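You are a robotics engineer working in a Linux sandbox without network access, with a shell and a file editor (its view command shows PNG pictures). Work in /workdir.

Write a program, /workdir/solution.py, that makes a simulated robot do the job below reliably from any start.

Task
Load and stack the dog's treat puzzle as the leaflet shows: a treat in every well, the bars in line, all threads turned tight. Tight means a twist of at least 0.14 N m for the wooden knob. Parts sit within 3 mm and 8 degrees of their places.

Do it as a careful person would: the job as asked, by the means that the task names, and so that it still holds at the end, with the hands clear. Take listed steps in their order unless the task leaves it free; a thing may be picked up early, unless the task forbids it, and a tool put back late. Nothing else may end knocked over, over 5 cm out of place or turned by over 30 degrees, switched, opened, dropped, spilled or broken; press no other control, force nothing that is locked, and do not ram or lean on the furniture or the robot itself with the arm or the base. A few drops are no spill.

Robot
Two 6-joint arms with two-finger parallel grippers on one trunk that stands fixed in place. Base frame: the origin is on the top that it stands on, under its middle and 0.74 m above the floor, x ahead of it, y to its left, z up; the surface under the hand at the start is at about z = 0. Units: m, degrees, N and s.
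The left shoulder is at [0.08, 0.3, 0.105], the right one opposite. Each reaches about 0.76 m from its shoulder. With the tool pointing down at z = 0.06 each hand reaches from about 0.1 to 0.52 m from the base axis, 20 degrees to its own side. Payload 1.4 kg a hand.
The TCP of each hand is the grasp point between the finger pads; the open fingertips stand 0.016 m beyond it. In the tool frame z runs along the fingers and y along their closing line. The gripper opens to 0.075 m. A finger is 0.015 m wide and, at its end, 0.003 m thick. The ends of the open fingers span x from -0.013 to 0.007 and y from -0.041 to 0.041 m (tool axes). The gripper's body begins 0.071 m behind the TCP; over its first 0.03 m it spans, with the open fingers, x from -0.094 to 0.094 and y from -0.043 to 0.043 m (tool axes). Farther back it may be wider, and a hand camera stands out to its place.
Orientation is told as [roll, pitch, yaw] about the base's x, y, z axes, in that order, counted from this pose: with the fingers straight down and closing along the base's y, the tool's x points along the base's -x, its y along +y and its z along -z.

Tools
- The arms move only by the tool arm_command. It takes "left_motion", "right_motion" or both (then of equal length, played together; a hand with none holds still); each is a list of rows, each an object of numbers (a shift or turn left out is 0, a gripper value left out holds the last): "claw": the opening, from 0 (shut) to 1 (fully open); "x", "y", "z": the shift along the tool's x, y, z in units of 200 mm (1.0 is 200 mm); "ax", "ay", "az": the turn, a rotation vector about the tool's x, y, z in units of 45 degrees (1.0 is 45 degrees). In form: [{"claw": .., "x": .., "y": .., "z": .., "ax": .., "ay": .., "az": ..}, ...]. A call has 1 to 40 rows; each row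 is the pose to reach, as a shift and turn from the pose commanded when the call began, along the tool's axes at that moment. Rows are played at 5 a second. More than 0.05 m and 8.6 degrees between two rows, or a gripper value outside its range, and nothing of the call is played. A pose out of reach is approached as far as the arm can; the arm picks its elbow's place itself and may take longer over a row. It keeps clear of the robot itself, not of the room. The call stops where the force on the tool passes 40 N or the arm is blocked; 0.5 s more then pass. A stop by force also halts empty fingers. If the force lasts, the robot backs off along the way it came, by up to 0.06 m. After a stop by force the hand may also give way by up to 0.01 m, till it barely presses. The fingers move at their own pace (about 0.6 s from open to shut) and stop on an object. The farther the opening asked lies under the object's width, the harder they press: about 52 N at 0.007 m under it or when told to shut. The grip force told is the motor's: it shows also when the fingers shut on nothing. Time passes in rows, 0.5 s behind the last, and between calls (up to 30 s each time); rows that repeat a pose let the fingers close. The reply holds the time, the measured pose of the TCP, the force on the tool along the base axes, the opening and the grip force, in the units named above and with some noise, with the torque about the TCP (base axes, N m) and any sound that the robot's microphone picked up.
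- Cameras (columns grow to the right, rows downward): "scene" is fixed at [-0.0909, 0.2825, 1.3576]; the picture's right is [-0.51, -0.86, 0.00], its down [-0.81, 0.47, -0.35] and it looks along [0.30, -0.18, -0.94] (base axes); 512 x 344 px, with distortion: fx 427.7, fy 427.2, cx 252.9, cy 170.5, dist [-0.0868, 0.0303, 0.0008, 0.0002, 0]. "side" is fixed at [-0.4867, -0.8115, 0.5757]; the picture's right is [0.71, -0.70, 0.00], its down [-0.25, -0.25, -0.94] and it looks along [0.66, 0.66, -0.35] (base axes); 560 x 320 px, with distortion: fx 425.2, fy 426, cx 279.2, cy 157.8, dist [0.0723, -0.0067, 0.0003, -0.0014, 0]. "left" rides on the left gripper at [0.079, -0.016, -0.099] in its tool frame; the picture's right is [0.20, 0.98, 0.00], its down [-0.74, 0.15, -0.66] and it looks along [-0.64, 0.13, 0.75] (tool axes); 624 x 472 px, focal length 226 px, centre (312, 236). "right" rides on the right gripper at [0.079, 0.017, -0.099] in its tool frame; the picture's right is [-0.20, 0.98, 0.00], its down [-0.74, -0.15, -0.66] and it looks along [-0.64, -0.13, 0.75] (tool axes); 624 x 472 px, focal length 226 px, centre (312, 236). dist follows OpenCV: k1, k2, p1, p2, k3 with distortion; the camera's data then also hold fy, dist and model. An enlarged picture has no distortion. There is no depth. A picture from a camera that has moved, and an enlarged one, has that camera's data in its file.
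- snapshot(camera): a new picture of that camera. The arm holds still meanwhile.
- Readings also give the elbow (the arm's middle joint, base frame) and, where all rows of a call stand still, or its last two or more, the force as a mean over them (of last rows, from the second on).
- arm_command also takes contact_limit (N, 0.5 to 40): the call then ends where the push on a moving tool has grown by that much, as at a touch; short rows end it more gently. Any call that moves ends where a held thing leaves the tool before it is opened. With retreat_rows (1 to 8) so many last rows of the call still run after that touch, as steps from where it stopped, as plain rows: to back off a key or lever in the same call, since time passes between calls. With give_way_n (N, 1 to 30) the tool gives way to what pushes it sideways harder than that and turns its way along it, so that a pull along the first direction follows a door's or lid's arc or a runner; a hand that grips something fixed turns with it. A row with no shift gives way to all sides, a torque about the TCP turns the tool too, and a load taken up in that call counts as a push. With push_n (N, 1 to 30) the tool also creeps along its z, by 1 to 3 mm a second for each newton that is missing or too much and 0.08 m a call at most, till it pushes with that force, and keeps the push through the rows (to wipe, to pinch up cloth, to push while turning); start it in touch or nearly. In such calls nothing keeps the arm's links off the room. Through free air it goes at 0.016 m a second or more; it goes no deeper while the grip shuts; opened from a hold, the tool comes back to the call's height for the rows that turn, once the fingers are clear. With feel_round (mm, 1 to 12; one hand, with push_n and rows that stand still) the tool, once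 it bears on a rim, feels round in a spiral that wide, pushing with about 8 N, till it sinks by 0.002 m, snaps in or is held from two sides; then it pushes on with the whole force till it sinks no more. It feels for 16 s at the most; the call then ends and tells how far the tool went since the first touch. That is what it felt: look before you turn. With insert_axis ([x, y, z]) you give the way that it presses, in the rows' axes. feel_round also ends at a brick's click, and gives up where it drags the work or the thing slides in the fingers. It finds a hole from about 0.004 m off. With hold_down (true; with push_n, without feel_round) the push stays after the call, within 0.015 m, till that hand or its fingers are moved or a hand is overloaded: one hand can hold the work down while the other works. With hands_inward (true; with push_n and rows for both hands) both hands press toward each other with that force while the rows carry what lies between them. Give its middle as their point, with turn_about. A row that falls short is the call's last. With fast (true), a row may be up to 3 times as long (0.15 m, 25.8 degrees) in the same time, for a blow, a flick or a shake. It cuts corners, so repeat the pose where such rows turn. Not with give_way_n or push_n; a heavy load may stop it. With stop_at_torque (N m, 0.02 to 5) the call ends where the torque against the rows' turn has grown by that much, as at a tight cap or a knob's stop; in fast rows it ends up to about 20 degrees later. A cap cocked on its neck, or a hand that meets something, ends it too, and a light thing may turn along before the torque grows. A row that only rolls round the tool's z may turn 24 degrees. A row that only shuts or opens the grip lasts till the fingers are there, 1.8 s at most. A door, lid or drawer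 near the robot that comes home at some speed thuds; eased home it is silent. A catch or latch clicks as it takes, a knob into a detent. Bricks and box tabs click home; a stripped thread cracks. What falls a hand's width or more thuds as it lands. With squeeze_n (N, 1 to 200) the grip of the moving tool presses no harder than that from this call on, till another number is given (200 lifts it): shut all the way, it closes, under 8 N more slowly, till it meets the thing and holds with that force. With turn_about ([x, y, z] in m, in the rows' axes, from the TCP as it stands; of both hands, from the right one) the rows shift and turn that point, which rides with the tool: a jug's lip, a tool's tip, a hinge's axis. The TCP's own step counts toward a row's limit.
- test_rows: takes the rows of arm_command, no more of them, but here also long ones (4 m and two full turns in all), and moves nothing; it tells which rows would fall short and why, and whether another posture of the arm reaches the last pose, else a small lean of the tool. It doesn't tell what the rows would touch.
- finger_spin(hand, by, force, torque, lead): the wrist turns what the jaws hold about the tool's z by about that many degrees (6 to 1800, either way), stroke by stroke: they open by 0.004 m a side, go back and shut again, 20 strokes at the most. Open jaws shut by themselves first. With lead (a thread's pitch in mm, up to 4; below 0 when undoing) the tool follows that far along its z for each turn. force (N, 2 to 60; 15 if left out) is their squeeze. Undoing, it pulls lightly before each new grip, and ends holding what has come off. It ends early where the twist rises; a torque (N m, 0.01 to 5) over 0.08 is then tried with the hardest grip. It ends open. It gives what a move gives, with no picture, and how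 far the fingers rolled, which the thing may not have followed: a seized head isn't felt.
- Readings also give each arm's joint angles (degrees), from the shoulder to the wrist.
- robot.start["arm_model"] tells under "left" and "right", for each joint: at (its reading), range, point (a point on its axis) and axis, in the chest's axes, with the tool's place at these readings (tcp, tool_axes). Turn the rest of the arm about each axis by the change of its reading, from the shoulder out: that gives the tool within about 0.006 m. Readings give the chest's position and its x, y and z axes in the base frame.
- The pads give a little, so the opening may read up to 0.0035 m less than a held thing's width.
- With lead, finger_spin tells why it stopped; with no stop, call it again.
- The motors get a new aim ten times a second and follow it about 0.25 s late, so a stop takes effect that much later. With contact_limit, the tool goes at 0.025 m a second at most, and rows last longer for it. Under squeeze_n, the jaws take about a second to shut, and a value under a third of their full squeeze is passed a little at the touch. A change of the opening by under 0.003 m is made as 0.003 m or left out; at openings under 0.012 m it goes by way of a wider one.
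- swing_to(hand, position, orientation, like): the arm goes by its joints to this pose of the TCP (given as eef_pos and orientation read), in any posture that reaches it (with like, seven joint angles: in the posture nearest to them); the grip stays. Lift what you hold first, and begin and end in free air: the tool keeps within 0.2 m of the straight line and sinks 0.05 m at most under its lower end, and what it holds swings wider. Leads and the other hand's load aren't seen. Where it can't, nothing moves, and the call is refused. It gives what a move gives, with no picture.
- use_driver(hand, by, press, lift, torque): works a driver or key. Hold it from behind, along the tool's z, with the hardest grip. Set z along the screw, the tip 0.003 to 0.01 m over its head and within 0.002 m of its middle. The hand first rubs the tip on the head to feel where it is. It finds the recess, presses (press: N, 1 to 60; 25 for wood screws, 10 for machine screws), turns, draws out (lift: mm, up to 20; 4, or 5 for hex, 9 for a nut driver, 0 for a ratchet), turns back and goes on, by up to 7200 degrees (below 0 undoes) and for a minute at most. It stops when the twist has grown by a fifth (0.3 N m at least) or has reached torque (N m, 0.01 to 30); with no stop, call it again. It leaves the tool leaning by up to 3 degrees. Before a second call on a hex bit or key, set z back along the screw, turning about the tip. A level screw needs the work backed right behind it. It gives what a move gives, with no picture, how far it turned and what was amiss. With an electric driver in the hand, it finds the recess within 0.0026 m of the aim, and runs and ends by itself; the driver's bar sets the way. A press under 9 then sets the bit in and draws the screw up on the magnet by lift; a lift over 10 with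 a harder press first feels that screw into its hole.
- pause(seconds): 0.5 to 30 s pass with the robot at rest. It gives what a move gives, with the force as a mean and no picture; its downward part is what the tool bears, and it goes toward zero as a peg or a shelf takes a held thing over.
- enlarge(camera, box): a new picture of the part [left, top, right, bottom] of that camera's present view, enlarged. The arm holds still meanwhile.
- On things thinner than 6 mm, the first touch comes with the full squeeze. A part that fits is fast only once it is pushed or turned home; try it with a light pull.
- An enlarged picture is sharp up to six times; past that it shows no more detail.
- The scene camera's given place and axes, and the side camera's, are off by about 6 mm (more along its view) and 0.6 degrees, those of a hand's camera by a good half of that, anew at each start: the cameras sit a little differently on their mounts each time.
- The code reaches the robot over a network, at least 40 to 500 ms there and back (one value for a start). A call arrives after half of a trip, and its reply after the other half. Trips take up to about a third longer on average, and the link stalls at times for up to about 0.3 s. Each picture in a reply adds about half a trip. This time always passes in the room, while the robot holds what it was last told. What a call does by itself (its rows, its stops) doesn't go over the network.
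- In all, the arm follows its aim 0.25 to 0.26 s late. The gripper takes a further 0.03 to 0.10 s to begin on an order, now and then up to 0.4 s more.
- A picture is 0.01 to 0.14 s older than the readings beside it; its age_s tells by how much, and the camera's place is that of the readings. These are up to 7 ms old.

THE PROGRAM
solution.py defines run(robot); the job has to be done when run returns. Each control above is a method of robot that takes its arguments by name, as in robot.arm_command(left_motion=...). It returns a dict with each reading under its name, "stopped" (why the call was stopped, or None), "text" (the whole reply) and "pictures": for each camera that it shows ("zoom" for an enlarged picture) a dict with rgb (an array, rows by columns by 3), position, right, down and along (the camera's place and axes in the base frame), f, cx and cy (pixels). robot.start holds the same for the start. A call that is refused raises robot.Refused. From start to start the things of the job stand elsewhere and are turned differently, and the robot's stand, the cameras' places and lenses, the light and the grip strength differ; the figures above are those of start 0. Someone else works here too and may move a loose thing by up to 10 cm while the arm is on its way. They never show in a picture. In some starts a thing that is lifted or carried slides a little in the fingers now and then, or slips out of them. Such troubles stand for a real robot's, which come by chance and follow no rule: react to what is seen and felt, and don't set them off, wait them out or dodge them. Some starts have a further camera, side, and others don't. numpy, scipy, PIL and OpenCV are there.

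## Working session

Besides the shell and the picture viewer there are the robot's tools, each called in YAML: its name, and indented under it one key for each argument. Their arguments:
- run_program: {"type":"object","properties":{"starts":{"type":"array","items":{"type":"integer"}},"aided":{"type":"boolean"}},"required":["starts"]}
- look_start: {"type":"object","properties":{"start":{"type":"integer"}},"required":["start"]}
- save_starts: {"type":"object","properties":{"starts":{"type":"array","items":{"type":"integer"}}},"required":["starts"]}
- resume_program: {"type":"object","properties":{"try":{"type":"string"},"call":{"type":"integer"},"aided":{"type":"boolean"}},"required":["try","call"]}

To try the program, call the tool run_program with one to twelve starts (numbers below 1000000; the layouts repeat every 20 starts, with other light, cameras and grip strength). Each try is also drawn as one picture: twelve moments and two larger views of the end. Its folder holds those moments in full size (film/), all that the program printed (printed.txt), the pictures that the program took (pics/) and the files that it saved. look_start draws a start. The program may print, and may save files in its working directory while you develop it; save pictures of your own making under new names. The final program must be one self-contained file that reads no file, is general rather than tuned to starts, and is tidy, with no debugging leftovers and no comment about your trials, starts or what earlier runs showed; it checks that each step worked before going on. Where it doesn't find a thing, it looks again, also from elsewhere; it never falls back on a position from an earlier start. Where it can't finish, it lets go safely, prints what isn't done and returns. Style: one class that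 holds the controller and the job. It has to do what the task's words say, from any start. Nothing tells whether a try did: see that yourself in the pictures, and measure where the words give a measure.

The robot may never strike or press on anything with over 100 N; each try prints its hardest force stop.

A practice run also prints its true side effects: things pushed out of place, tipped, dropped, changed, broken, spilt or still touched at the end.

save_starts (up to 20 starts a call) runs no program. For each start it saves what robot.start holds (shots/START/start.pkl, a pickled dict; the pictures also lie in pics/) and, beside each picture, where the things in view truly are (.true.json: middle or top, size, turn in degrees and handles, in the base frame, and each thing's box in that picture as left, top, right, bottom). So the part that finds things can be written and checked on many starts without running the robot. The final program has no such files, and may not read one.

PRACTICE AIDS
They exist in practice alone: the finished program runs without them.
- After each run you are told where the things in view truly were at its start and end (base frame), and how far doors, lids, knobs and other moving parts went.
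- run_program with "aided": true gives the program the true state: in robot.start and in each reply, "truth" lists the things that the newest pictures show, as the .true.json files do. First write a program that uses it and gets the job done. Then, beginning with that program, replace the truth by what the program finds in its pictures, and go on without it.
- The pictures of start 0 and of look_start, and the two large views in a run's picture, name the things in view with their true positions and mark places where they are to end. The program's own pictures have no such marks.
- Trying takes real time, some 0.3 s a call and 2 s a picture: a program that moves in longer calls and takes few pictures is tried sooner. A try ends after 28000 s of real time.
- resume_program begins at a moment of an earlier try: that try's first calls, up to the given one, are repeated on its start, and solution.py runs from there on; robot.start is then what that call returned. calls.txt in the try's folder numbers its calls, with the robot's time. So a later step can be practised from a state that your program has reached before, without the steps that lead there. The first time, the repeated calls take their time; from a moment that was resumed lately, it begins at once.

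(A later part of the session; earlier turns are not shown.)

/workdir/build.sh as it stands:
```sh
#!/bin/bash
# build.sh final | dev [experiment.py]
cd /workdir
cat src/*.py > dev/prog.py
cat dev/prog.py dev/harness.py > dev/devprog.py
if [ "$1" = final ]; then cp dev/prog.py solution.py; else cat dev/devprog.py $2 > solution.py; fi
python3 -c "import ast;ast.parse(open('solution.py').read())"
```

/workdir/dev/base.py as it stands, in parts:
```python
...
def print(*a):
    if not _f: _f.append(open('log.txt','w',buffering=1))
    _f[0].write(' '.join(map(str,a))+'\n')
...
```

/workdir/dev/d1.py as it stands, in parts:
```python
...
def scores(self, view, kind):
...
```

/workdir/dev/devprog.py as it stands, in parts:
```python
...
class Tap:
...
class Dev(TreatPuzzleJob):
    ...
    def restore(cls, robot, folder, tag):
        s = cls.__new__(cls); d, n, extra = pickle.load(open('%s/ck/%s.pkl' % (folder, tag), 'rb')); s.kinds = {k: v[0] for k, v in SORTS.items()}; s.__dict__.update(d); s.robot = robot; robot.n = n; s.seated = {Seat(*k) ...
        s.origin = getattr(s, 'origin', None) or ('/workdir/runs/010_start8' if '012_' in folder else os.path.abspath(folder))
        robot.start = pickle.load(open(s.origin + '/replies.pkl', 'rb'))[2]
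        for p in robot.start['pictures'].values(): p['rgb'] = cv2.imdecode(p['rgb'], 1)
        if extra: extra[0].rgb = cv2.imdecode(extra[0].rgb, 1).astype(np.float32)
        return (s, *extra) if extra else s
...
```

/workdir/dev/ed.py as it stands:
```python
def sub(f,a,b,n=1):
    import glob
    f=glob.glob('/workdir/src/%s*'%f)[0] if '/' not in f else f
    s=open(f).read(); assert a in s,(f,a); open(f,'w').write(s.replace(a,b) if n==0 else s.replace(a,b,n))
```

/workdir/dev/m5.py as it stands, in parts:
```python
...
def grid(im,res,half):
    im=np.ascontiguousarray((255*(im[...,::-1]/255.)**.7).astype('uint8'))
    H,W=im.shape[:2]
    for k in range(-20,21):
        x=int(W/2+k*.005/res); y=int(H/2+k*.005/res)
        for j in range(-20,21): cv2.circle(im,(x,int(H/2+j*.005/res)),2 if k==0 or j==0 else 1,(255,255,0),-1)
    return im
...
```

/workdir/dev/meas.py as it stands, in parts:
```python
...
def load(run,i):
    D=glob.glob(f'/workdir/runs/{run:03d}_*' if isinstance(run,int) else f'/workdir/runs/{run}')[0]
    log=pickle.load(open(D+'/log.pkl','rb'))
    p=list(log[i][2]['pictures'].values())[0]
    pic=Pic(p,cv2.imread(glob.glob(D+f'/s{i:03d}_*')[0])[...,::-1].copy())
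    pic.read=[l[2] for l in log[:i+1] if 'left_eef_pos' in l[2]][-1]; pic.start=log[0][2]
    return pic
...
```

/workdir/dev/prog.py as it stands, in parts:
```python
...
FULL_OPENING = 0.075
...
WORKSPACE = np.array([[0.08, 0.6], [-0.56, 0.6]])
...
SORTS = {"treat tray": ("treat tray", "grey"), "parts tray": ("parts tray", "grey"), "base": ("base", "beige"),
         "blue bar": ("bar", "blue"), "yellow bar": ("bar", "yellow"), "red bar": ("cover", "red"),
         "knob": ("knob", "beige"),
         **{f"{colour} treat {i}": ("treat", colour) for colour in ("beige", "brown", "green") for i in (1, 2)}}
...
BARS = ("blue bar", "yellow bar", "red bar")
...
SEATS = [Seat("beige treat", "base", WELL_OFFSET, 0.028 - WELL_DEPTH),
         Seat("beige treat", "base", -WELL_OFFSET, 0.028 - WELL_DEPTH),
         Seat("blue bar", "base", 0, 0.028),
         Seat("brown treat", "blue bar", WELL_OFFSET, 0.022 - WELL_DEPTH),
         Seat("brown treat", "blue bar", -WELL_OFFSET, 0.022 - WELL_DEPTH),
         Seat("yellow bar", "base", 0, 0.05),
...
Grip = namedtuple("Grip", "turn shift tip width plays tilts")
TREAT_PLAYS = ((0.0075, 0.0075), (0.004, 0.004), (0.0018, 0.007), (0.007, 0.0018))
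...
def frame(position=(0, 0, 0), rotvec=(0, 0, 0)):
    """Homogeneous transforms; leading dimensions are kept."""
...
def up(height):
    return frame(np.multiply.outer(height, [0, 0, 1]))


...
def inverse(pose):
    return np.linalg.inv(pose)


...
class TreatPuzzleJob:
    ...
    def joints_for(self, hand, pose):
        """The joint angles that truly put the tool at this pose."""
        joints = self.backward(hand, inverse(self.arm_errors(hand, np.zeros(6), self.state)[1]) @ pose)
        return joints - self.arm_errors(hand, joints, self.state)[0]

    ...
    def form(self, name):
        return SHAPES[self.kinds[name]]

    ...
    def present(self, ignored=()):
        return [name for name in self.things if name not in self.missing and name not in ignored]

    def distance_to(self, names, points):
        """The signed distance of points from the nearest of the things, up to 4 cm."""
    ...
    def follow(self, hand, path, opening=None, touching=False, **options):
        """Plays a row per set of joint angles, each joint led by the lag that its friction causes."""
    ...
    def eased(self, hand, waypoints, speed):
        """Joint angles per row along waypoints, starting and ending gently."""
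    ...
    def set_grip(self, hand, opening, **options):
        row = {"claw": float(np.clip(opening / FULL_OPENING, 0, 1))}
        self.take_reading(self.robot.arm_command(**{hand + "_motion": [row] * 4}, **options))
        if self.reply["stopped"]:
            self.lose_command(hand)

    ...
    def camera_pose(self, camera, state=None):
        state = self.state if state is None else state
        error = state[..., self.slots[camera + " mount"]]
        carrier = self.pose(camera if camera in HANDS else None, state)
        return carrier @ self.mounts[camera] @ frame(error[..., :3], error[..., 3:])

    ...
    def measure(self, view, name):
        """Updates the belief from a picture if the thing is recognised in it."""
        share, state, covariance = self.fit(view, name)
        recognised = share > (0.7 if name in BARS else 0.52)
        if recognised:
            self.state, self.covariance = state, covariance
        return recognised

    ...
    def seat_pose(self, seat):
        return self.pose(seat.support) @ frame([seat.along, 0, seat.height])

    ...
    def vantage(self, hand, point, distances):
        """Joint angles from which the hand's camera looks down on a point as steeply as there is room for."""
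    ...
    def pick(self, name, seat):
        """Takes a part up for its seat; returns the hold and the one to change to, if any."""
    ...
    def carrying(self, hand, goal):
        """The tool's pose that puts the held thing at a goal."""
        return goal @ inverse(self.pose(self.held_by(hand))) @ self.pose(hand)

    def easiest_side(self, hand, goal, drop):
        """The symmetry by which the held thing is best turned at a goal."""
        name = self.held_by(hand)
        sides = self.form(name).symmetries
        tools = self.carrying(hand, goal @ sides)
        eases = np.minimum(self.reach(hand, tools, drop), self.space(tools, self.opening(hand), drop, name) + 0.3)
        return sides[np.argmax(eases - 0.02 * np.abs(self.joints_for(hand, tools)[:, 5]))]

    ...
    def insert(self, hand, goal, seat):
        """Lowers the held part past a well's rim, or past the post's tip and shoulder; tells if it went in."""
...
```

View /workdir/view/m.png

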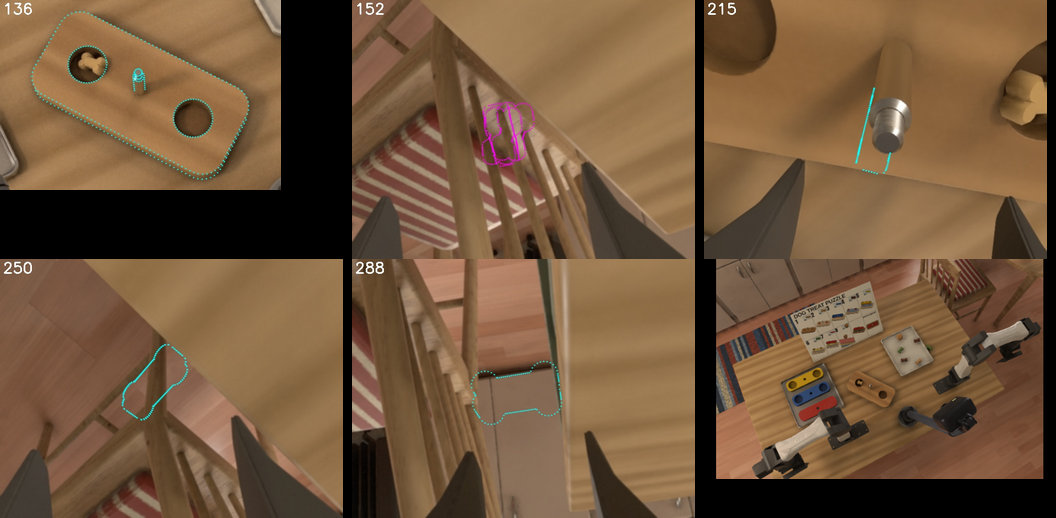

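```bash
cd /workdir && ls shots | tr '\n' ' ' && python3 - <<'E'
import pickle,numpy as np,cv2,os
ims=[]
for s in range(20):
    if not os.path.exists(f'shots/{s}/start.pkl'): continue
    p=pickle.load(open(f'shots/{s}/start.pkl','rb'))['pictures']['scene']
    xs=np.arange(0.7,-0.1,-0.004); ys=np.arange(-0.36,-0.66,-0.004)
    G=np.stack(np.broadcast_arrays(xs[:,None],ys,0),-1).reshape(-1,3)
    L=(G-p['position'])@np.array([p['right'],p['down'],p['along']]).T
    K=np.array([[p['f'],0,p['cx']],[0,p['f'],p['cy']],[0,0,1.]])
    u=cv2.projectPoints(L,np.zeros(3),np.zeros(3),K,np.array(p.get('dist',[0]*5),float))[0].reshape(len(xs),len(ys),2).astype(np.float32)
    im=cv2.remap(np.asarray(p['rgb'],np.uint8),u,None,cv2.INTER_LINEAR)[...,::-1].copy()
    im[::4,round(0.15/0.004)]=(255,255,0); im[:,0]=0; cv2.putText(im,str(s),(3,14),0,.5,(255,255,255),1); ims.append(im)
cv2.imwrite('view/m.png',np.vstack([np.hstack(ims[:10]),np.hstack(ims[10:20])]))
E
```

```text
0 1 10 11 12 13 14 15 16 17 18 19 2 3 4 5 6 7 8 9 
```

View /workdir/view/m.png

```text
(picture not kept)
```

```bash
cd /workdir && cmp solution.py dev/final_031.py && python3 - <<'E'
import glob,re,numpy as np
T,F=[],[]
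for f in sorted(glob.glob('runs/02[0-9]_*/log.txt')+glob.glob('runs/03*/log.txt')):
    mode=None; last={}; prev=''
    for l in open(f):
        if l.startswith('> '): mode=l.split()[1]
        m=re.match(r'\s+see (\d+) [lr] (\w+ treat \d|knob) (\d+) q=([\d.]+).*vs truth \[(.*?)\].*tilt (\d+)',l)
        if m and prev.startswith('  enter'): last[m[1]]=(float(m[4]),m[2][:5],int(m[6]),np.linalg.norm(np.array(m[5].split(),float)))
        prev=l
    for v in last.values(): (T if v[3]<9 else F).append(v[:3])
print('true',sorted(T)); print('false',len(F),[x[0] for x in sorted(F)[-14:]])
E
grep -n "missing" src/*.py | cut -c1-150
```

```text
true [(0.6, 'knob', 68), (0.73, 'beige', 0), (0.78, 'knob', 68), (0.95, 'brown', 90), (0.97, 'green', 0), (1.0, 'brown', 0)]
false 31 [0.43, 0.44, 0.45, 0.48, 0.49, 0.49, 0.5, 0.5, 0.5, 0.52, 0.52, 0.54, 0.55, 0.64]
src/10_core.py:100:        self.things, self.missing = {}, set(SORTS)
src/10_core.py:177:        return [name for name in self.things if name not in self.missing and name not in ignored]
src/20_motion.py:123:        for height in np.arange(0.14 if "base" in self.missing else 0.05, 0.2, 0.015):
src/40_survey.py:114:        """The kinds to look for: a small thing that went missing may have toppled."""
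src/40_survey.py:119:        """Enters the missing things that a picture shows clearly; returns the doubtful sightings."""
src/40_survey.py:120:        wanted = {name: self.postures(name) for name in names if name in self.missing}
src/40_survey.py:126:                if name not in self.missing or sighting.kind not in kinds or sighting.colour != SORTS[name][1]:
src/40_survey.py:131:                    self.missing.remove(name)
src/40_survey.py:139:            if in_vain < 5 and name in self.missing and self.enter(name, sighting):
src/40_survey.py:145:                    self.missing.remove(name)
src/40_survey.py:150:        """The middles of the patches of the table, nearest first to where the missing things should be."""
src/40_survey.py:152:        while rest and self.missing:
src/40_survey.py:153:            known = [name for name in sorted(self.missing) + ["treat tray"] if name in self.things]
src/40_survey.py:167:        """Checks that the large things stand where they did, and finds whatever is missing."""
src/40_survey.py:171:            if name not in self.missing and not self.things[name].parent:
src/40_survey.py:176:                    self.missing.update([name], contents)
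src/40_survey.py:183:        if not self.calibrated and "base" not in self.missing:
src/60_actions.py:21:        self.missing.add(name)
src/70_job.py:5:        if "base" in self.missing:
src/70_job.py:29:        if not names or "base" in self.missing:
src/70_job.py:52:                self.missing.add(name)
```

```bash
cd /workdir && python3 - <<'E'
import sys; sys.path.insert(0,'dev')
from ed import sub
sub('00', "[-0.56, 0.6]", "[-0.51, 0.6]")
sub('00', "Grip(0, 0, 0.005, 0.017, TREAT_PLAYS", "Grip(0, 0, 0.004, 0.017, TREAT_PLAYS")
sub('00', 'SQUEEZE = {"treat": 20,', '# A treat is held lightly, so that no finger wedges itself between its lobes.\nSQUEEZE = {"treat": 12,')
sub('10', "self.things, self.missing = {}, set(SORTS)", "self.things, self.missing, self.last_seen = {}, set(SORTS), {}")
sub('10', '''    @staticmethod
    def nudged(state):''', '''    def miss(self, name):
        """Notes that a thing has gone from where it was believed to be."""
        self.missing.add(name)
        self.last_seen[name] = self.pose(name)[:3, 3]

    @staticmethod
    def nudged(state):''')
sub('20', '''    def travel(self, hand, goal, opening=None):
        """Goes to joint angles by the lowest way that keeps the hand and its load clear."""''', '''    def halted(self, hand):
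        return RuntimeError(f"the {hand} arm didn't finish its move ({self.reply['stopped'] or 'out of reach'})")

    def travel(self, hand, goal, opening=None, roughly=False):
        """Goes to joint angles, or roughly there, by the lowest way that keeps the hand and its load clear."""''')
sub('20', '''        if not self.follow(hand, self.eased(hand, waypoints, 0.12 if held else 0.17), opening):
            raise RuntimeError(f"the {hand} arm was stopped on its way ({self.reply['stopped']})")''', '''        arrived = self.follow(hand, self.eased(hand, waypoints, 0.12 if held else 0.17), opening)
        if self.reply["stopped"] or not (arrived or roughly):
            raise self.halted(hand)''')
sub('60', '''            raise RuntimeError(f"the {hand} arm was stopped ({self.reply['stopped']})")''', '''            raise self.halted(hand)''')
sub('60', "self.vantage(hand, point, distances), FULL_OPENING)", "self.vantage(hand, point, distances), FULL_OPENING, roughly=True)")
sub('60', "        self.missing.add(name)\n", "        self.miss(name)\n")
sub('60', '''            if rating < -1.5:
''', '''            if rating < -1.5:
                self.miss(name)
''')
sub('70', "                self.missing.add(name)\n", "                self.miss(name)\n")
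sub('30', '''    def measure(self, view, name):
        """Updates the belief from a picture if the thing is recognised in it."""''', '''    def measure(self, view, name, least_share=0.52):
        """Updates the belief from a picture if enough of the thing's edges are found in it."""''')
sub('30', "(0.7 if name in BARS else 0.52)", "(0.7 if name in BARS else least_share)")
sub('40', '''            found.append(SimpleNamespace(view=view, kind=kind, colour=colour, score=scores[best] + 0.4 * contrast,
                                         pose=inverse(self.camera_pose(view.camera)) @ pose @ up(form.rim)))''', '''            found.append(SimpleNamespace(
                view=view, kind=kind, colour=colour, score=scores[best] + 0.4 * contrast, place=grid[best],
                pose=inverse(self.camera_pose(view.camera)) @ pose @ up(form.rim)))''')
sub('40', '''    def check_sightings(self, doubtful):''', '''    def likelihood(self, name, sighting):
        """Rates a sighting by its looks and by how near it is to where the thing was last seen."""
        return sighting.score - np.linalg.norm((sighting.place - self.last_seen.get(name, sighting.place))[:2])

    def check_sightings(self, doubtful):''')
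sub('40', "key=lambda entry: -entry[1].score):", "key=lambda entry: -self.likelihood(*entry)):")
sub('40', "                if self.measure(view, name):\n                    self.missing.remove", "                if self.measure(view, name, least_share=0.58):\n                    self.missing.remove")
sub('40', '''            known = [name for name in sorted(self.missing) + ["treat tray"] if name in self.things]
            if known:
                rest.sort(key=lambda middle: np.linalg.norm(middle - self.pose(known[0])[:3, 3]))
''', '''            places = [place for name, place in self.last_seen.items() if name in self.missing]
            places += [self.pose(name)[:3, 3] for name in self.present() if name == "treat tray"]
            if places:
                rest.sort(key=lambda middle: np.linalg.norm(middle - places[0]))
''')
sub('40', '''                    contents = [other for other in self.present(self.seated.values())
                                if self.distance_to([name], self.pose(other)[None, :3, 3]) < 0.003]
                    self.missing.update([name], contents)
''', '''                    for other in self.present(self.seated.values()):
                        if other == name or self.distance_to([name], self.pose(other)[None, :3, 3]) < 0.003:
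                            self.miss(other)
''')
sub('40', "for y in WORKSPACE[1] * 0.88]", "for y in WORKSPACE[1] * 0.92]")
E
awk 'length>120' src/*.py; ./build.sh dev; grep -n "WORKSPACE" src/*.py | cut -c1-140
```

```text
src/00_head.py:28:WORKSPACE = np.array([[0.08, 0.6], [-0.51, 0.6]])
src/40_survey.py:5:        xs, ys = (np.arange(*span, cell) for span in WORKSPACE)
src/40_survey.py:183:        overview = self.view("scene", [(x, y, 0) for x in WORKSPACE[0] for y in WORKSPACE[1] * 0.92], 0)
src/50_plan.py:78:        xs, ys = (np.arange(*span, cell) for span in WORKSPACE)
src/50_plan.py:86:        cells = np.rint((apply(poses, footprint(form))[..., :2] - WORKSPACE[:, 0]) / cell).astype(int)
```

run_program:
  starts: [133,126,130,115,107,60]
  aided: true

```text
start 133: the program ran to its end; ended at 833 s after 331 calls; force stops 0; side effects: none; picture: runs/034_start133/film.png
truly, at the start (base frame, m): treat puzzle base middle [0.403, -0.006, 0.049], turned -106.0 degrees; beige dog treat middle [0.41, -0.205, 0.011], turned -64.0 degrees; beige dog treat middle [0.296, -0.321, 0.011], turned -95.0 degrees; blue treat bar middle [0.38, 0.28, 0.015], turned -90.0 degrees; brown dog treat middle [0.275, -0.228, 0.011], turned 126.0 degrees; brown dog treat middle [0.348, -0.325, 0.011], turned -86.0 degrees; yellow treat bar middle [0.465, 0.28, 0.015], turned -90.0 degrees; green dog treat middle [0.348, -0.229, 0.011], turned -95.0 degrees; green dog treat middle [0.424, -0.351, 0.011], turned 14.0 degrees; red cover bar middle [0.295, 0.28, 0.011], turned -90.0 degrees; wooden knob middle [0.452, -0.275, 0.02], turned 90.0 degrees; puzzle parts tray middle [0.38, 0.28, 0.007], turned -90.0 degrees; dog treat tray middle [0.37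, -0.275, 0.007], turned -90.0 degrees; leaflet middle [0.623, -0.086, 0.133], turned -91.0 degrees
truly, at the end (base frame, m): treat puzzle base middle [0.403, -0.006, 0.049], turned -106.0 degrees; beige dog treat middle [0.422, 0.06, 0.018], turned 74.0 degrees; beige dog treat middle [0.385, -0.069, 0.018], turned -106.0 degrees; blue treat bar middle [0.404, -0.006, 0.039], turned -106.0 degrees; brown dog treat middle [0.423, 0.06, 0.04], turned -106.0 degrees; brown dog treat middle [0.386, -0.07, 0.04], turned 74.0 degrees; yellow treat bar middle [0.404, -0.005, 0.061], turned -107.0 degrees; green dog treat middle [0.385, -0.069, 0.062], turned -107.0 degrees; green dog treat middle [0.424, 0.06, 0.062], turned 74.0 degrees; red cover bar middle [0.403, -0.006, 0.079], turned -106.0 degrees; wooden knob middle [0.403, -0.006, 0.103], turned 111.0 degrees; dog treat tray middle [0.37, -0.275, 0.007], turned -90.0 degrees
Setback: the beige treat 2 isn't where it should be
The puzzle is loaded, in line and tight.

start 126: the program ran to its end; ended at 945 s after 361 calls; force stops 0; side effects: none; picture: runs/034_start126/film.png
truly, at the start (base frame, m): treat puzzle base middle [0.336, 0.035, 0.049], turned -28.0 degrees; beige dog treat middle [0.415, -0.277, 0.011], turned 44.0 degrees; beige dog treat middle [0.397, -0.339, 0.007], turned -8.0 degrees; blue treat bar middle [0.38, 0.33, 0.015], turned -90.0 degrees; brown dog treat middle [0.296, -0.175, 0.011], turned -86.0 degrees; brown dog treat middle [0.331, -0.245, 0.011], turned -164.0 degrees; yellow treat bar middle [0.465, 0.33, 0.015], turned -90.0 degrees; green dog treat middle [0.35, -0.146, 0.011], turned 108.0 degrees; green dog treat middle [0.303,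 -0.309, 0.011], turned -178.0 degrees; red cover bar middle [0.295, 0.33, 0.011], turned -90.0 degrees; wooden knob middle [0.452, -0.225, 0.02], turned 90.0 degrees; puzzle parts tray middle [0.38, 0.33, 0.007], turned -90.0 degrees; dog treat tray middle [0.37, -0.225, 0.007], turned -90.0 degrees; leaflet middle [0.63, -0.041, 0.133], turned -90.0 degrees
truly, at the end (base frame, m): treat puzzle base middle [0.336, 0.035, 0.049], turned -28.0 degrees; beige dog treat middle [0.276, 0.066, 0.018], turned -28.0 degrees; beige dog treat middle [0.397, 0.003, 0.018], turned 152.0 degrees; blue treat bar middle [0.336, 0.035, 0.039], turned 153.0 degrees; brown dog treat middle [0.276, 0.066, 0.04], turned 153.0 degrees; brown dog treat middle [0.397, 0.004, 0.04], turned 153.0 degrees; yellow treat bar middle [0.337, 0.036, 0.061], turned 150.0 degrees; green dog treat middle [0.396, 0.003, 0.062], turned -27.0 degrees; green dog treat middle [0.278, 0.066, 0.062], turned -28.0 degrees; red cover bar middle [0.337, 0.036, 0.079], turned 153.0 degrees; wooden knob middle [0.336, 0.035, 0.103], turned 157.0 degrees; puzzle parts tray middle [0.38, 0.33, 0.007], turned -90.0 degrees; dog treat tray middle [0.37, -0.225, 0.007], turned -90.0 degrees
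The puzzle is loaded, in line and tight.

start 130: the program ran to its end; ended at 952 s after 382 calls; force stops 0; side effects: none; picture: runs/034_start130/film.png
truly, at the start (base frame, m): treat puzzle base middle [0.358, 0.088, 0.049], turned -91.0 degrees; beige dog treat middle [0.262, -0.061, 0.007], turned 18.0 degrees; beige dog treat middle [0.234, -0.186, 0.011], turned 163.0 degrees; blue treat bar middle [0.33, 0.38, 0.015], turned -90.0 degrees; brown dog treat middle [0.251, -0.144, 0.011], turned 12.0 degrees; brown dog treat middle [0.383, -0.297, 0.007], turned 98.0 degrees; yellow treat bar middle [0.415, 0.38, 0.015], turned -90.0 degrees; green dog treat middle [0.306, -0.197, 0.011], turned 179.0 degrees; green dog treat middle [0.344, -0.126, 0.011], turned 30.0 degrees; red cover bar middle [0.245, 0.38, 0.011], turned -90.0 degrees; wooden knob middle [0.402, -0.175, 0.02], turned 90.0 degrees; puzzle parts tray middle [0.33, 0.38, 0.007], turned -90.0 degrees; dog treat tray middle [0.32, -0.175, 0.007], turned -90.0 degrees; leaflet middle [0.586, 0.101, 0.133], turned -88.0 degrees; cooling tray middle [0.545, -0.33, -0.188], turned -90.0 degrees
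truly, at the end (base frame, m): treat puzzle base middle [0.358, 0.088, 0.049], turned -91.0 degrees; beige dog treat middle [0.357, 0.021, 0.018], turned 87.0 degrees; beige dog treat middle [0.358, 0.156, 0.018], turned 89.0 degrees; blue treat bar middle [0.358, 0.088, 0.039], turned 89.0 degrees; brown dog treat middle [0.357, 0.02, 0.04], turned 89.0 degrees; brown dog treat middle [0.359, 0.155, 0.04], turned 90.0 degrees; yellow treat bar middle [0.357, 0.087, 0.061], turned 89.0 degrees; green dog treat middle [0.358, 0.155, 0.062], turned 89.0 degrees; green dog treat middle [0.356, 0.021, 0.062], turned 89.0 degrees; red cover bar middle [0.358, 0.088, 0.079], turned 89.0 degrees; wooden knob middle [0.358, 0.088, 0.103], turned 138.0 degrees; puzzle parts tray middle [0.33, 0.38, 0.007], turned -90.0 degrees
Setback: the yellow bar isn't where it should be
The puzzle is loaded, in line and tight.

start 115: the program ran to its end; ended at 856 s after 298 calls; force stops 0; side effects: none; picture: runs/034_start115/film.png
truly, at the start (base frame, m): treat puzzle base middle [0.28, 0.112, 0.049], turned 36.0 degrees; beige dog treat middle [0.386, -0.103, 0.011], turned -146.0 degrees; beige dog treat middle [0.234, -0.198, 0.011], turned 104.0 degrees; blue treat bar middle [0.33, 0.38, 0.015], turned -90.0 degrees; brown dog treat middle [0.276, -0.133, 0.011], turned -110.0 degrees; brown dog treat middle [0.346, -0.254, 0.011], turned 83.0 degrees; yellow treat bar middle [0.415, 0.38, 0.015], turned -90.0 degrees; green dog treat middle [0.336, -0.144, 0.011], turned -63.0 degrees; green dog treat middle [0.279, -0.293, 0.007], turned -148.0 degrees; red cover bar middle [0.245, 0.38, 0.011], turned -90.0 degrees; wooden knob middle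 [0.402, -0.175, 0.02], turned 90.0 degrees; puzzle parts tray middle [0.33, 0.38, 0.007], turned -90.0 degrees; dog treat tray middle [0.32, -0.175, 0.007], turned -90.0 degrees; leaflet middle [0.584, 0.091, 0.133], turned -90.0 degrees
truly, at the end (base frame, m): treat puzzle base middle [0.28, 0.112, 0.049], turned 36.0 degrees; beige dog treat middle [0.226, 0.073, 0.018], turned -143.0 degrees; beige dog treat middle [0.335, 0.151, 0.018], turned -144.0 degrees; blue treat bar middle [0.279, 0.112, 0.039], turned -145.0 degrees; brown dog treat middle [0.335, 0.15, 0.04], turned 35.0 degrees; brown dog treat middle [0.225, 0.073, 0.04], turned 36.0 degrees; yellow treat bar middle [0.281, 0.112, 0.061], turned -145.0 degrees; green dog treat middle [0.335, 0.152, 0.062], turned 35.0 degrees; green dog treat middle [0.227, 0.073, 0.062], turned -145.0 degrees; red cover bar middle [0.28, 0.111, 0.079], turned -144.0 degrees; wooden knob middle [0.28, 0.112, 0.103], turned 76.0 degrees; puzzle parts tray middle [0.33, 0.38, 0.007], turned -90.0 degrees; dog treat tray middle [0.321, -0.175, 0.007], turned -90.0 degrees
Setback: the knob isn't where it should be
The puzzle is loaded, in line and tight.

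start 107: the program ran to its end; ended at 768 s after 299 calls; force stops 0; side effects: none; picture: runs/034_start107/film.png
truly, at the start (base frame, m): treat puzzle base middle [0.317, 0.083, 0.049], turned 58.0 degrees; beige dog treat middle [0.356, -0.179, 0.011], turned 95.0 degrees; beige dog treat middle [0.255, -0.256, 0.011], turned 53.0 degrees; blue treat bar middle [0.33, 0.38, 0.015], turned -90.0 degrees; brown dog treat middle [0.238, -0.159, 0.011], turned -105.0 degrees; brown dog treat middle [0.277, -0.17, 0.011], turned 88.0 degrees; yellow treat bar middle [0.415, 0.38, 0.015], turned -90.0 degrees; green dog treat middle [0.314, -0.12, 0.011], turned 81.0 degrees; green dog treat middle [0.364, -0.266, 0.011], turned -30.0 degrees; red cover bar middle [0.245, 0.38, 0.011], turned -90.0 degrees; wooden knob middle [0.399, -0.191, 0.02], turned 88.0 degrees; puzzle parts tray middle [0.33, 0.38, 0.007], turned -90.0 degrees; dog treat tray middle [0.317, -0.188, 0.007], turned -92.0 degrees; leaflet middle [0.582, 0.068, 0.133], turned -90.0 degrees; lemon bar middle [0.545, -0.375, -0.179], turned -92.0 degrees; cooling tray middle [0.545, -0.33, -0.188], turned -90.0 degrees
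truly, at the end (base frame, m): treat puzzle base middle [0.317, 0.083, 0.049], turned 58.0 degrees; beige dog treat middle [0.281, 0.026, 0.018], turned 59.0 degrees; beige dog treat middle [0.353, 0.14, 0.018], turned 59.0 degrees; blue treat bar middle [0.316, 0.083, 0.039], turned 58.0 degrees; brown dog treat middle [0.281, 0.027, 0.04], turned -121.0 degrees; brown dog treat middle [0.352, 0.141, 0.04], turned -122.0 degrees; yellow treat bar middle [0.316, 0.083, 0.061], turned 58.0 degrees; green dog treat middle [0.281, 0.026, 0.062], turned 59.0 degrees; green dog treat middle [0.353, 0.142, 0.062], turned 59.0 degrees; red cover bar middle [0.317, 0.083, 0.079], turned 58.0 degrees; wooden knob middle [0.317, 0.083, 0.103], turned 109.0 degrees; puzzle parts tray middle [0.33, 0.38, 0.007], turned -90.0 degrees
The puzzle is loaded, in line and tight.

start 60: the program ran to its end; ended at 869 s after 326 calls; force stops 0; side effects: none; picture: runs/034_start60/film.png
truly, at the start (base frame, m): treat puzzle base middle [0.418, 0.101, 0.049], turned 71.0 degrees; beige dog treat middle [0.438, -0.123, 0.011], turned 59.0 degrees; beige dog treat middle [0.284, -0.226, 0.011], turned 173.0 degrees; blue treat bar middle [0.38, 0.38, 0.015], turned -90.0 degrees; brown dog treat middle [0.342, -0.178, 0.011], turned -154.0 degrees; brown dog treat middle [0.303, -0.294, 0.007], turned 94.0 degrees; yellow treat bar middle [0.465, 0.38, 0.015], turned -90.0 degrees; green dog treat middle [0.348, -0.129, 0.011], turned -95.0 degrees; green dog treat middle [0.37, -0.26, 0.011], turned 173.0 degrees; red cover bar middle [0.295, 0.38, 0.011], turned -90.0 degrees; wooden knob middle [0.452, -0.175, 0.02], turned 90.0 degrees; puzzle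 parts tray middle [0.38, 0.38, 0.007], turned -90.0 degrees; dog treat tray middle [0.37, -0.175, 0.007], turned -90.0 degrees; leaflet middle [0.642, 0.096, 0.133], turned -90.0 degrees; perch tray middle [0.3, 0.52, -0.188], turned -90.0 degrees; ice pop stand middle [0.595, 0.53, -0.171], turned -90.0 degrees
truly, at the end (base frame, m): treat puzzle base middle [0.418, 0.101, 0.049], turned 71.0 degrees; beige dog treat middle [0.44, 0.166, 0.018], turned 71.0 degrees; beige dog treat middle [0.396, 0.038, 0.018], turned -109.0 degrees; blue treat bar middle [0.417, 0.102, 0.039], turned 71.0 degrees; yellow treat bar middle [0.417, 0.101, 0.061], turned 71.0 degrees; green dog treat middle [0.439, 0.165, 0.062], turned 70.0 degrees; red cover bar middle [0.417, 0.101, 0.079], turned 71.0 degrees; wooden knob middle [0.418, 0.101, 0.103], turned 112.0 degrees; puzzle parts tray middle [0.38, 0.38, 0.007], turned -90.0 degrees; perch tray middle [0.3, 0.52, -0.188], turned -90.0 degrees
The puzzle is loaded, in line and tight.
```

```bash
cd /workdir && python3 dev/drag.py runs/034_*; for d in runs/034_*; do echo "--- $d $(grep -c '> take .* treat' $d/log.txt) treat takes"; grep -E "TROUBLE|= twist|out of reach" $d/log.txt | cut -c1-170; done; grep "= seated" runs/034_start60/log.txt | cut -c10-60 | tr '\n' ';'
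```

```text
39
13 14 2 grip 16.1 tilt 20 along rms 1.08 across rms 1.24 max 1.4
14 14.5 2 grip 15.2 tilt 18 along rms 1.21 across rms 0.19 max 0.2
15 15.5 2 grip 16.1 tilt 20 along rms 0.65 across rms 0.31 max 0.4
15.5 16 10 grip 16.0 tilt 21 along rms 0.70 across rms 0.54 max 1.1
16 16.5 13 grip 16.2 tilt 21 along rms 0.61 across rms 1.02 max 1.8
16.5 17 8 grip 16.6 tilt 22 along rms 0.72 across rms 0.78 max 1.5
17 20 2 grip 17.6 tilt 20 along rms 0.60 across rms 1.36 max 1.5
tilt 15.0 1 [14.1 14.1 14.1 14.1]
tilt 20.0 31 [13.6 15.2 16.  16.6]
tilt 25.0 7 [15.7 15.7 16.4 16.6]
--- runs/034_start107 6 treat takes
= twist 0.30 tilt 0 left
--- runs/034_start115 6 treat takes
= TROUBLE the knob isn't where it should be @ 196 ['fill', 'bring', 'pick', 'approach', 'lose']
= twist 0.31 tilt 0 left
--- runs/034_start126 10 treat takes
= twist 0.37 tilt 1 left
--- runs/034_start130 9 treat takes
= TROUBLE the yellow bar isn't where it should be @ 163 ['fill', 'bring', 'pick', 'approach', 'lose']
= twist 0.33 tilt 0 left
--- runs/034_start133 7 treat takes
= TROUBLE the beige treat 2 isn't where it should be @ 41 ['fill', 'bring', 'pick', 'approach', 'lose']
= twist 0.32 tilt 9 right
--- runs/034_start60 9 treat takes
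= twist 0.32 tilt 1 left
beige treat 1 [0.5 0.1 0.3] @ 50;beige treat 2 [0.8 0.1 0.3] @ 67;blue bar [0.8 0.1 0.1] @ 87;brown treat 1 [2.  0.2 0.8] @ 106;brown treat 2 [1.  0.  0.3] @ 135;yellow bar [0.6 0.  0. ] @ 159;green treat 2 [1.9 0.1 0.6] @ 179;green treat 1 [0.7 0.  0.2] @ 209;red bar [ 0.7 -0.1  0.1] @ 227;knob [0.1 8.4 0.3] @ 261;
```

```bash
cd /workdir && grep "checkpoint s1" runs/034_start115/log.txt && cat > dev/r.py <<'E'

def run(robot):
    j = Dev.restore(Tap(robot), '/workdir/runs/034_start115', 's1')
    seat = SEATS[1]
    name = [n for n in j.present(j.seated.values()) if n.startswith(seat.part)][0]
    hand = j.pick(name, seat)[0].hand
    goal = j.seat_pose(seat) @ frame([0.010, 0.003, 0.035]) @ j.easiest_side(hand, j.seat_pose(seat), 0.03)
    j.travel(hand, j.joints_for(hand, j.carrying(hand, goal)))
    j.set_grip(hand, 0.045); j.set_grip(hand, 0)
    try: j.run()
    except Exception: print('EXC', traceback.format_exc()[-400:])
    j.robot.snapshot(camera='scene')
E
./build.sh dev dev/r.py
```

```text
== checkpoint s1 call 44
```

resume_program:
  try: "runs/034_start115"
  call: 44
  aided: true

```text
start 115: the program ran to its end; ended at 1067 s after 352 calls; force stops 0; side effects: none; picture: runs/035_start115/film.png
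truly, at the start (base frame, m): treat puzzle base middle [0.28, 0.112, 0.049], turned 36.0 degrees; beige dog treat middle [0.386, -0.103, 0.011], turned -146.0 degrees; beige dog treat middle [0.234, -0.198, 0.011], turned 104.0 degrees; blue treat bar middle [0.33, 0.38, 0.015], turned -90.0 degrees; brown dog treat middle [0.276, -0.133, 0.011], turned -110.0 degrees; brown dog treat middle [0.346, -0.254, 0.011], turned 83.0 degrees; yellow treat bar middle [0.415, 0.38, 0.015], turned -90.0 degrees; green dog treat middle [0.336, -0.144, 0.011], turned -63.0 degrees; green dog treat middle [0.279, -0.293, 0.007], turned -148.0 degrees; red cover bar middle [0.245, 0.38, 0.011], turned -90.0 degrees; wooden knob middle [0.402, -0.175, 0.02], turned 90.0 degrees; puzzle parts tray middle [0.33, 0.38, 0.007], turned -90.0 degrees; dog treat tray middle [0.32, -0.175, 0.007], turned -90.0 degrees; leaflet middle [0.584, 0.091, 0.133], turned -90.0 degrees
truly, at the end (base frame, m): treat puzzle base middle [0.28, 0.112, 0.049], turned 36.0 degrees; beige dog treat middle [0.226, 0.072, 0.018], turned -144.0 degrees; beige dog treat middle [0.335, 0.151, 0.018], turned -144.0 degrees; blue treat bar middle [0.28, 0.112, 0.039], turned -144.0 degrees; brown dog treat middle [0.334, 0.152, 0.04], turned 35.0 degrees; brown dog treat middle [0.226, 0.072, 0.04], turned 36.0 degrees; yellow treat bar middle [0.28, 0.111, 0.061], turned -145.0 degrees; green dog treat middle [0.335, 0.152, 0.062], turned 36.0 degrees; green dog treat middle [0.225, 0.073, 0.062], turned -144.0 degrees; red cover bar middle [0.28, 0.111, 0.079], turned -144.0 degrees; wooden knob middle [0.28, 0.112, 0.103], turned 83.0 degrees; puzzle parts tray middle [0.33, 0.38, 0.007], turned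 -90.0 degrees; dog treat tray middle [0.32, -0.175, 0.007], turned -90.0 degrees
Setback: the beige treat 1 isn't where it should be
Setback: the beige treat 1 isn't in its place
Setback: the knob isn't where it should be
The puzzle is loaded, in line and tight.
```

```bash
cd /workdir && grep -E "enter|see [0-9]+ [lr] beige|plan beige|TROUBLE|grip .* 0 ->|seated beige" runs/035_start115/log.txt | uniq | sed -E 's/moved \[[^]]*\] //; s/ +/ /g' | cut -c1-150 | sed -n '1,32p'; ./build.sh final; cp solution.py dev/final_036.py; rm -rf dev/src_036; cp -r src dev/src_036
```

```text
 plan beige treat 1 0.81 right ease 0.79 turn 0/0 tilt 20 op 0.025 0.2s
 see 47 r beige treat 1 94 q=0.86 [ 384. -101.5 4. ] [ 0. 33.6] vs truth [-2. 1.5 -0.5] yaw -0.4 tilt 0
 grip 50 r 0 -> 0.0163 10.8
 grip 54 r 0 -> 0.0 28.3
 enter beige treat 1 treat scene 0.99 False
 enter beige treat 1 treat scene 0.85 [228.8 75.4 11. ] [ 0. 30.]vs truth [-0.2 -1.6 -8.5] yaw 0.0 tilt 32
 enter beige treat 1 toppled treat scene 0.62 [228.8 76.2 11. ] [ 0. 20.]vs truth [-0.2 -0.8 -8.5] yaw -10.0 tilt 32
 see 75 l beige treat 1 74 q=0.54 [231. 72.5 11.1] [ 0. -7.1] vs truth [ 2. -4.5 -8.4] yaw -37.1 tilt 32
 enter beige treat 1 treat scene 0.85 [228.8 75.4 11. ] [ 0. 30.]vs truth [-0.2 -1.6 -8.5] yaw 0.0 tilt 32
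 see 75 l beige treat 1 45 q=0.73 [225.1 79.1 10.9] [ 0. 38.1] vs truth [-3.9 2.1 -8.6] yaw 8.1 tilt 32
 enter beige treat 1 treat scene 0.84 [229.6 75.4 11. ] [ 0. 30.]vs truth [ 0.6 -1.6 -8.5] yaw 0.0 tilt 32
 see 75 l beige treat 1 45 q=0.69 [225.2 79. 10.9] [ 0. 38.3] vs truth [-3.8 2. -8.6] yaw 8.3 tilt 32
 enter beige treat 1 treat scene 0.71 [229.6 75.4 11. ] [ 0. 30.]vs truth [ 0.6 -1.6 -8.5] yaw 0.0 tilt 32
 see 75 l beige treat 1 46 q=0.67 [225.2 79. 10.9] [ 0. 38.3] vs truth [-3.8 2. -8.6] yaw 8.3 tilt 32
 enter beige treat 1 treat scene 0.85 [228.8 75.4 11. ] [ 0. 30.]vs truth [-0.2 -1.6 -8.5] yaw 0.0 tilt 32
 see 75 l beige treat 1 45 q=0.73 [225.1 79.1 10.9] [ 0. 38.3] vs truth [-3.9 2.1 -8.6] yaw 8.3 tilt 32
 plan beige treat 1 0.07 right ease 0.27 turn 0/0 tilt 20 op 0.021 left ease 0.71 turn 0/0 tilt 20 op 0.022 0.2s
 see 78 r beige treat 1 60 q=0.47 [227.3 79.7 10.9] [ 0. 34.4] vs truth [-1.7 2.7 -8.6] yaw 4.4 tilt 32
 see 80 r beige treat 1 80 q=0.50 [227.4 79.6 10.9] [ 0. 34.5] vs truth [-1.6 2.6 -8.6] yaw 4.5 tilt 32
= TROUBLE the beige treat 1 isn't where it should be @ 80 ['fill', 'bring', 'pick', 'approach', 'lose']
 enter beige treat 1 treat scene 1.02 False
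 enter beige treat 1 treat scene 0.88 [228.9 75.4 11. ] [ 0. 30.]vs truth [-0.1 -1.6 -8.5] yaw 0.0 tilt 32
 enter beige treat 1 toppled treat scene 0.60 [228.8 76.2 11. ] [ 0. 30.]vs truth [-0.2 -0.8 -8.5] yaw 0.0 tilt 32
 see 100 l beige treat 1 90 q=0.48 [221.2 68.3 11.1] [ 0. 21.7] vs truth [-7.8 -8.7 -8.4] yaw -8.3 tilt 32
 enter beige treat 1 treat scene 0.88 [228.9 75.4 11. ] [ 0. 30.]vs truth [-0.1 -1.6 -8.5] yaw 0.0 tilt 32
 see 100 l beige treat 1 47 q=0.73 [225.1 78.2 10.9] [ 0. 42.] vs truth [-3.9 1.2 -8.6] yaw 12.0 tilt 32
 enter beige treat 1 treat scene 0.85 [229.6 75.4 11. ] [ 0. 30.]vs truth [ 0.6 -1.6 -8.5] yaw 0.0 tilt 32
 see 100 l beige treat 1 47 q=0.68 [225.2 78.2 10.9] [ 0. 41.9] vs truth [-3.8 1.2 -8.6] yaw 11.9 tilt 32
 enter beige treat 1 treat scene 0.72 [228.9 76.2 11. ] [ 0. 20.]vs truth [-0.1 -0.8 -8.5] yaw -10.0 tilt 32
 see 100 l beige treat 1 47 q=0.67 [225. 78.6 10.9] [ 0. 41.6] vs truth [-4. 1.6 -8.6] yaw 11.6 tilt 32
 enter beige treat 1 treat scene 0.88 [228.9 75.4 11. ] [ 0. 30.]vs truth [-0.1 -1.6 -8.5] yaw 0.0 tilt 32
 see 100 l beige treat 1 47 q=0.71 [225. 78.3 10.9] [ 0. 41.9] vs truth [-4. 1.3 -8.6] yaw 11.9 tilt 32
```

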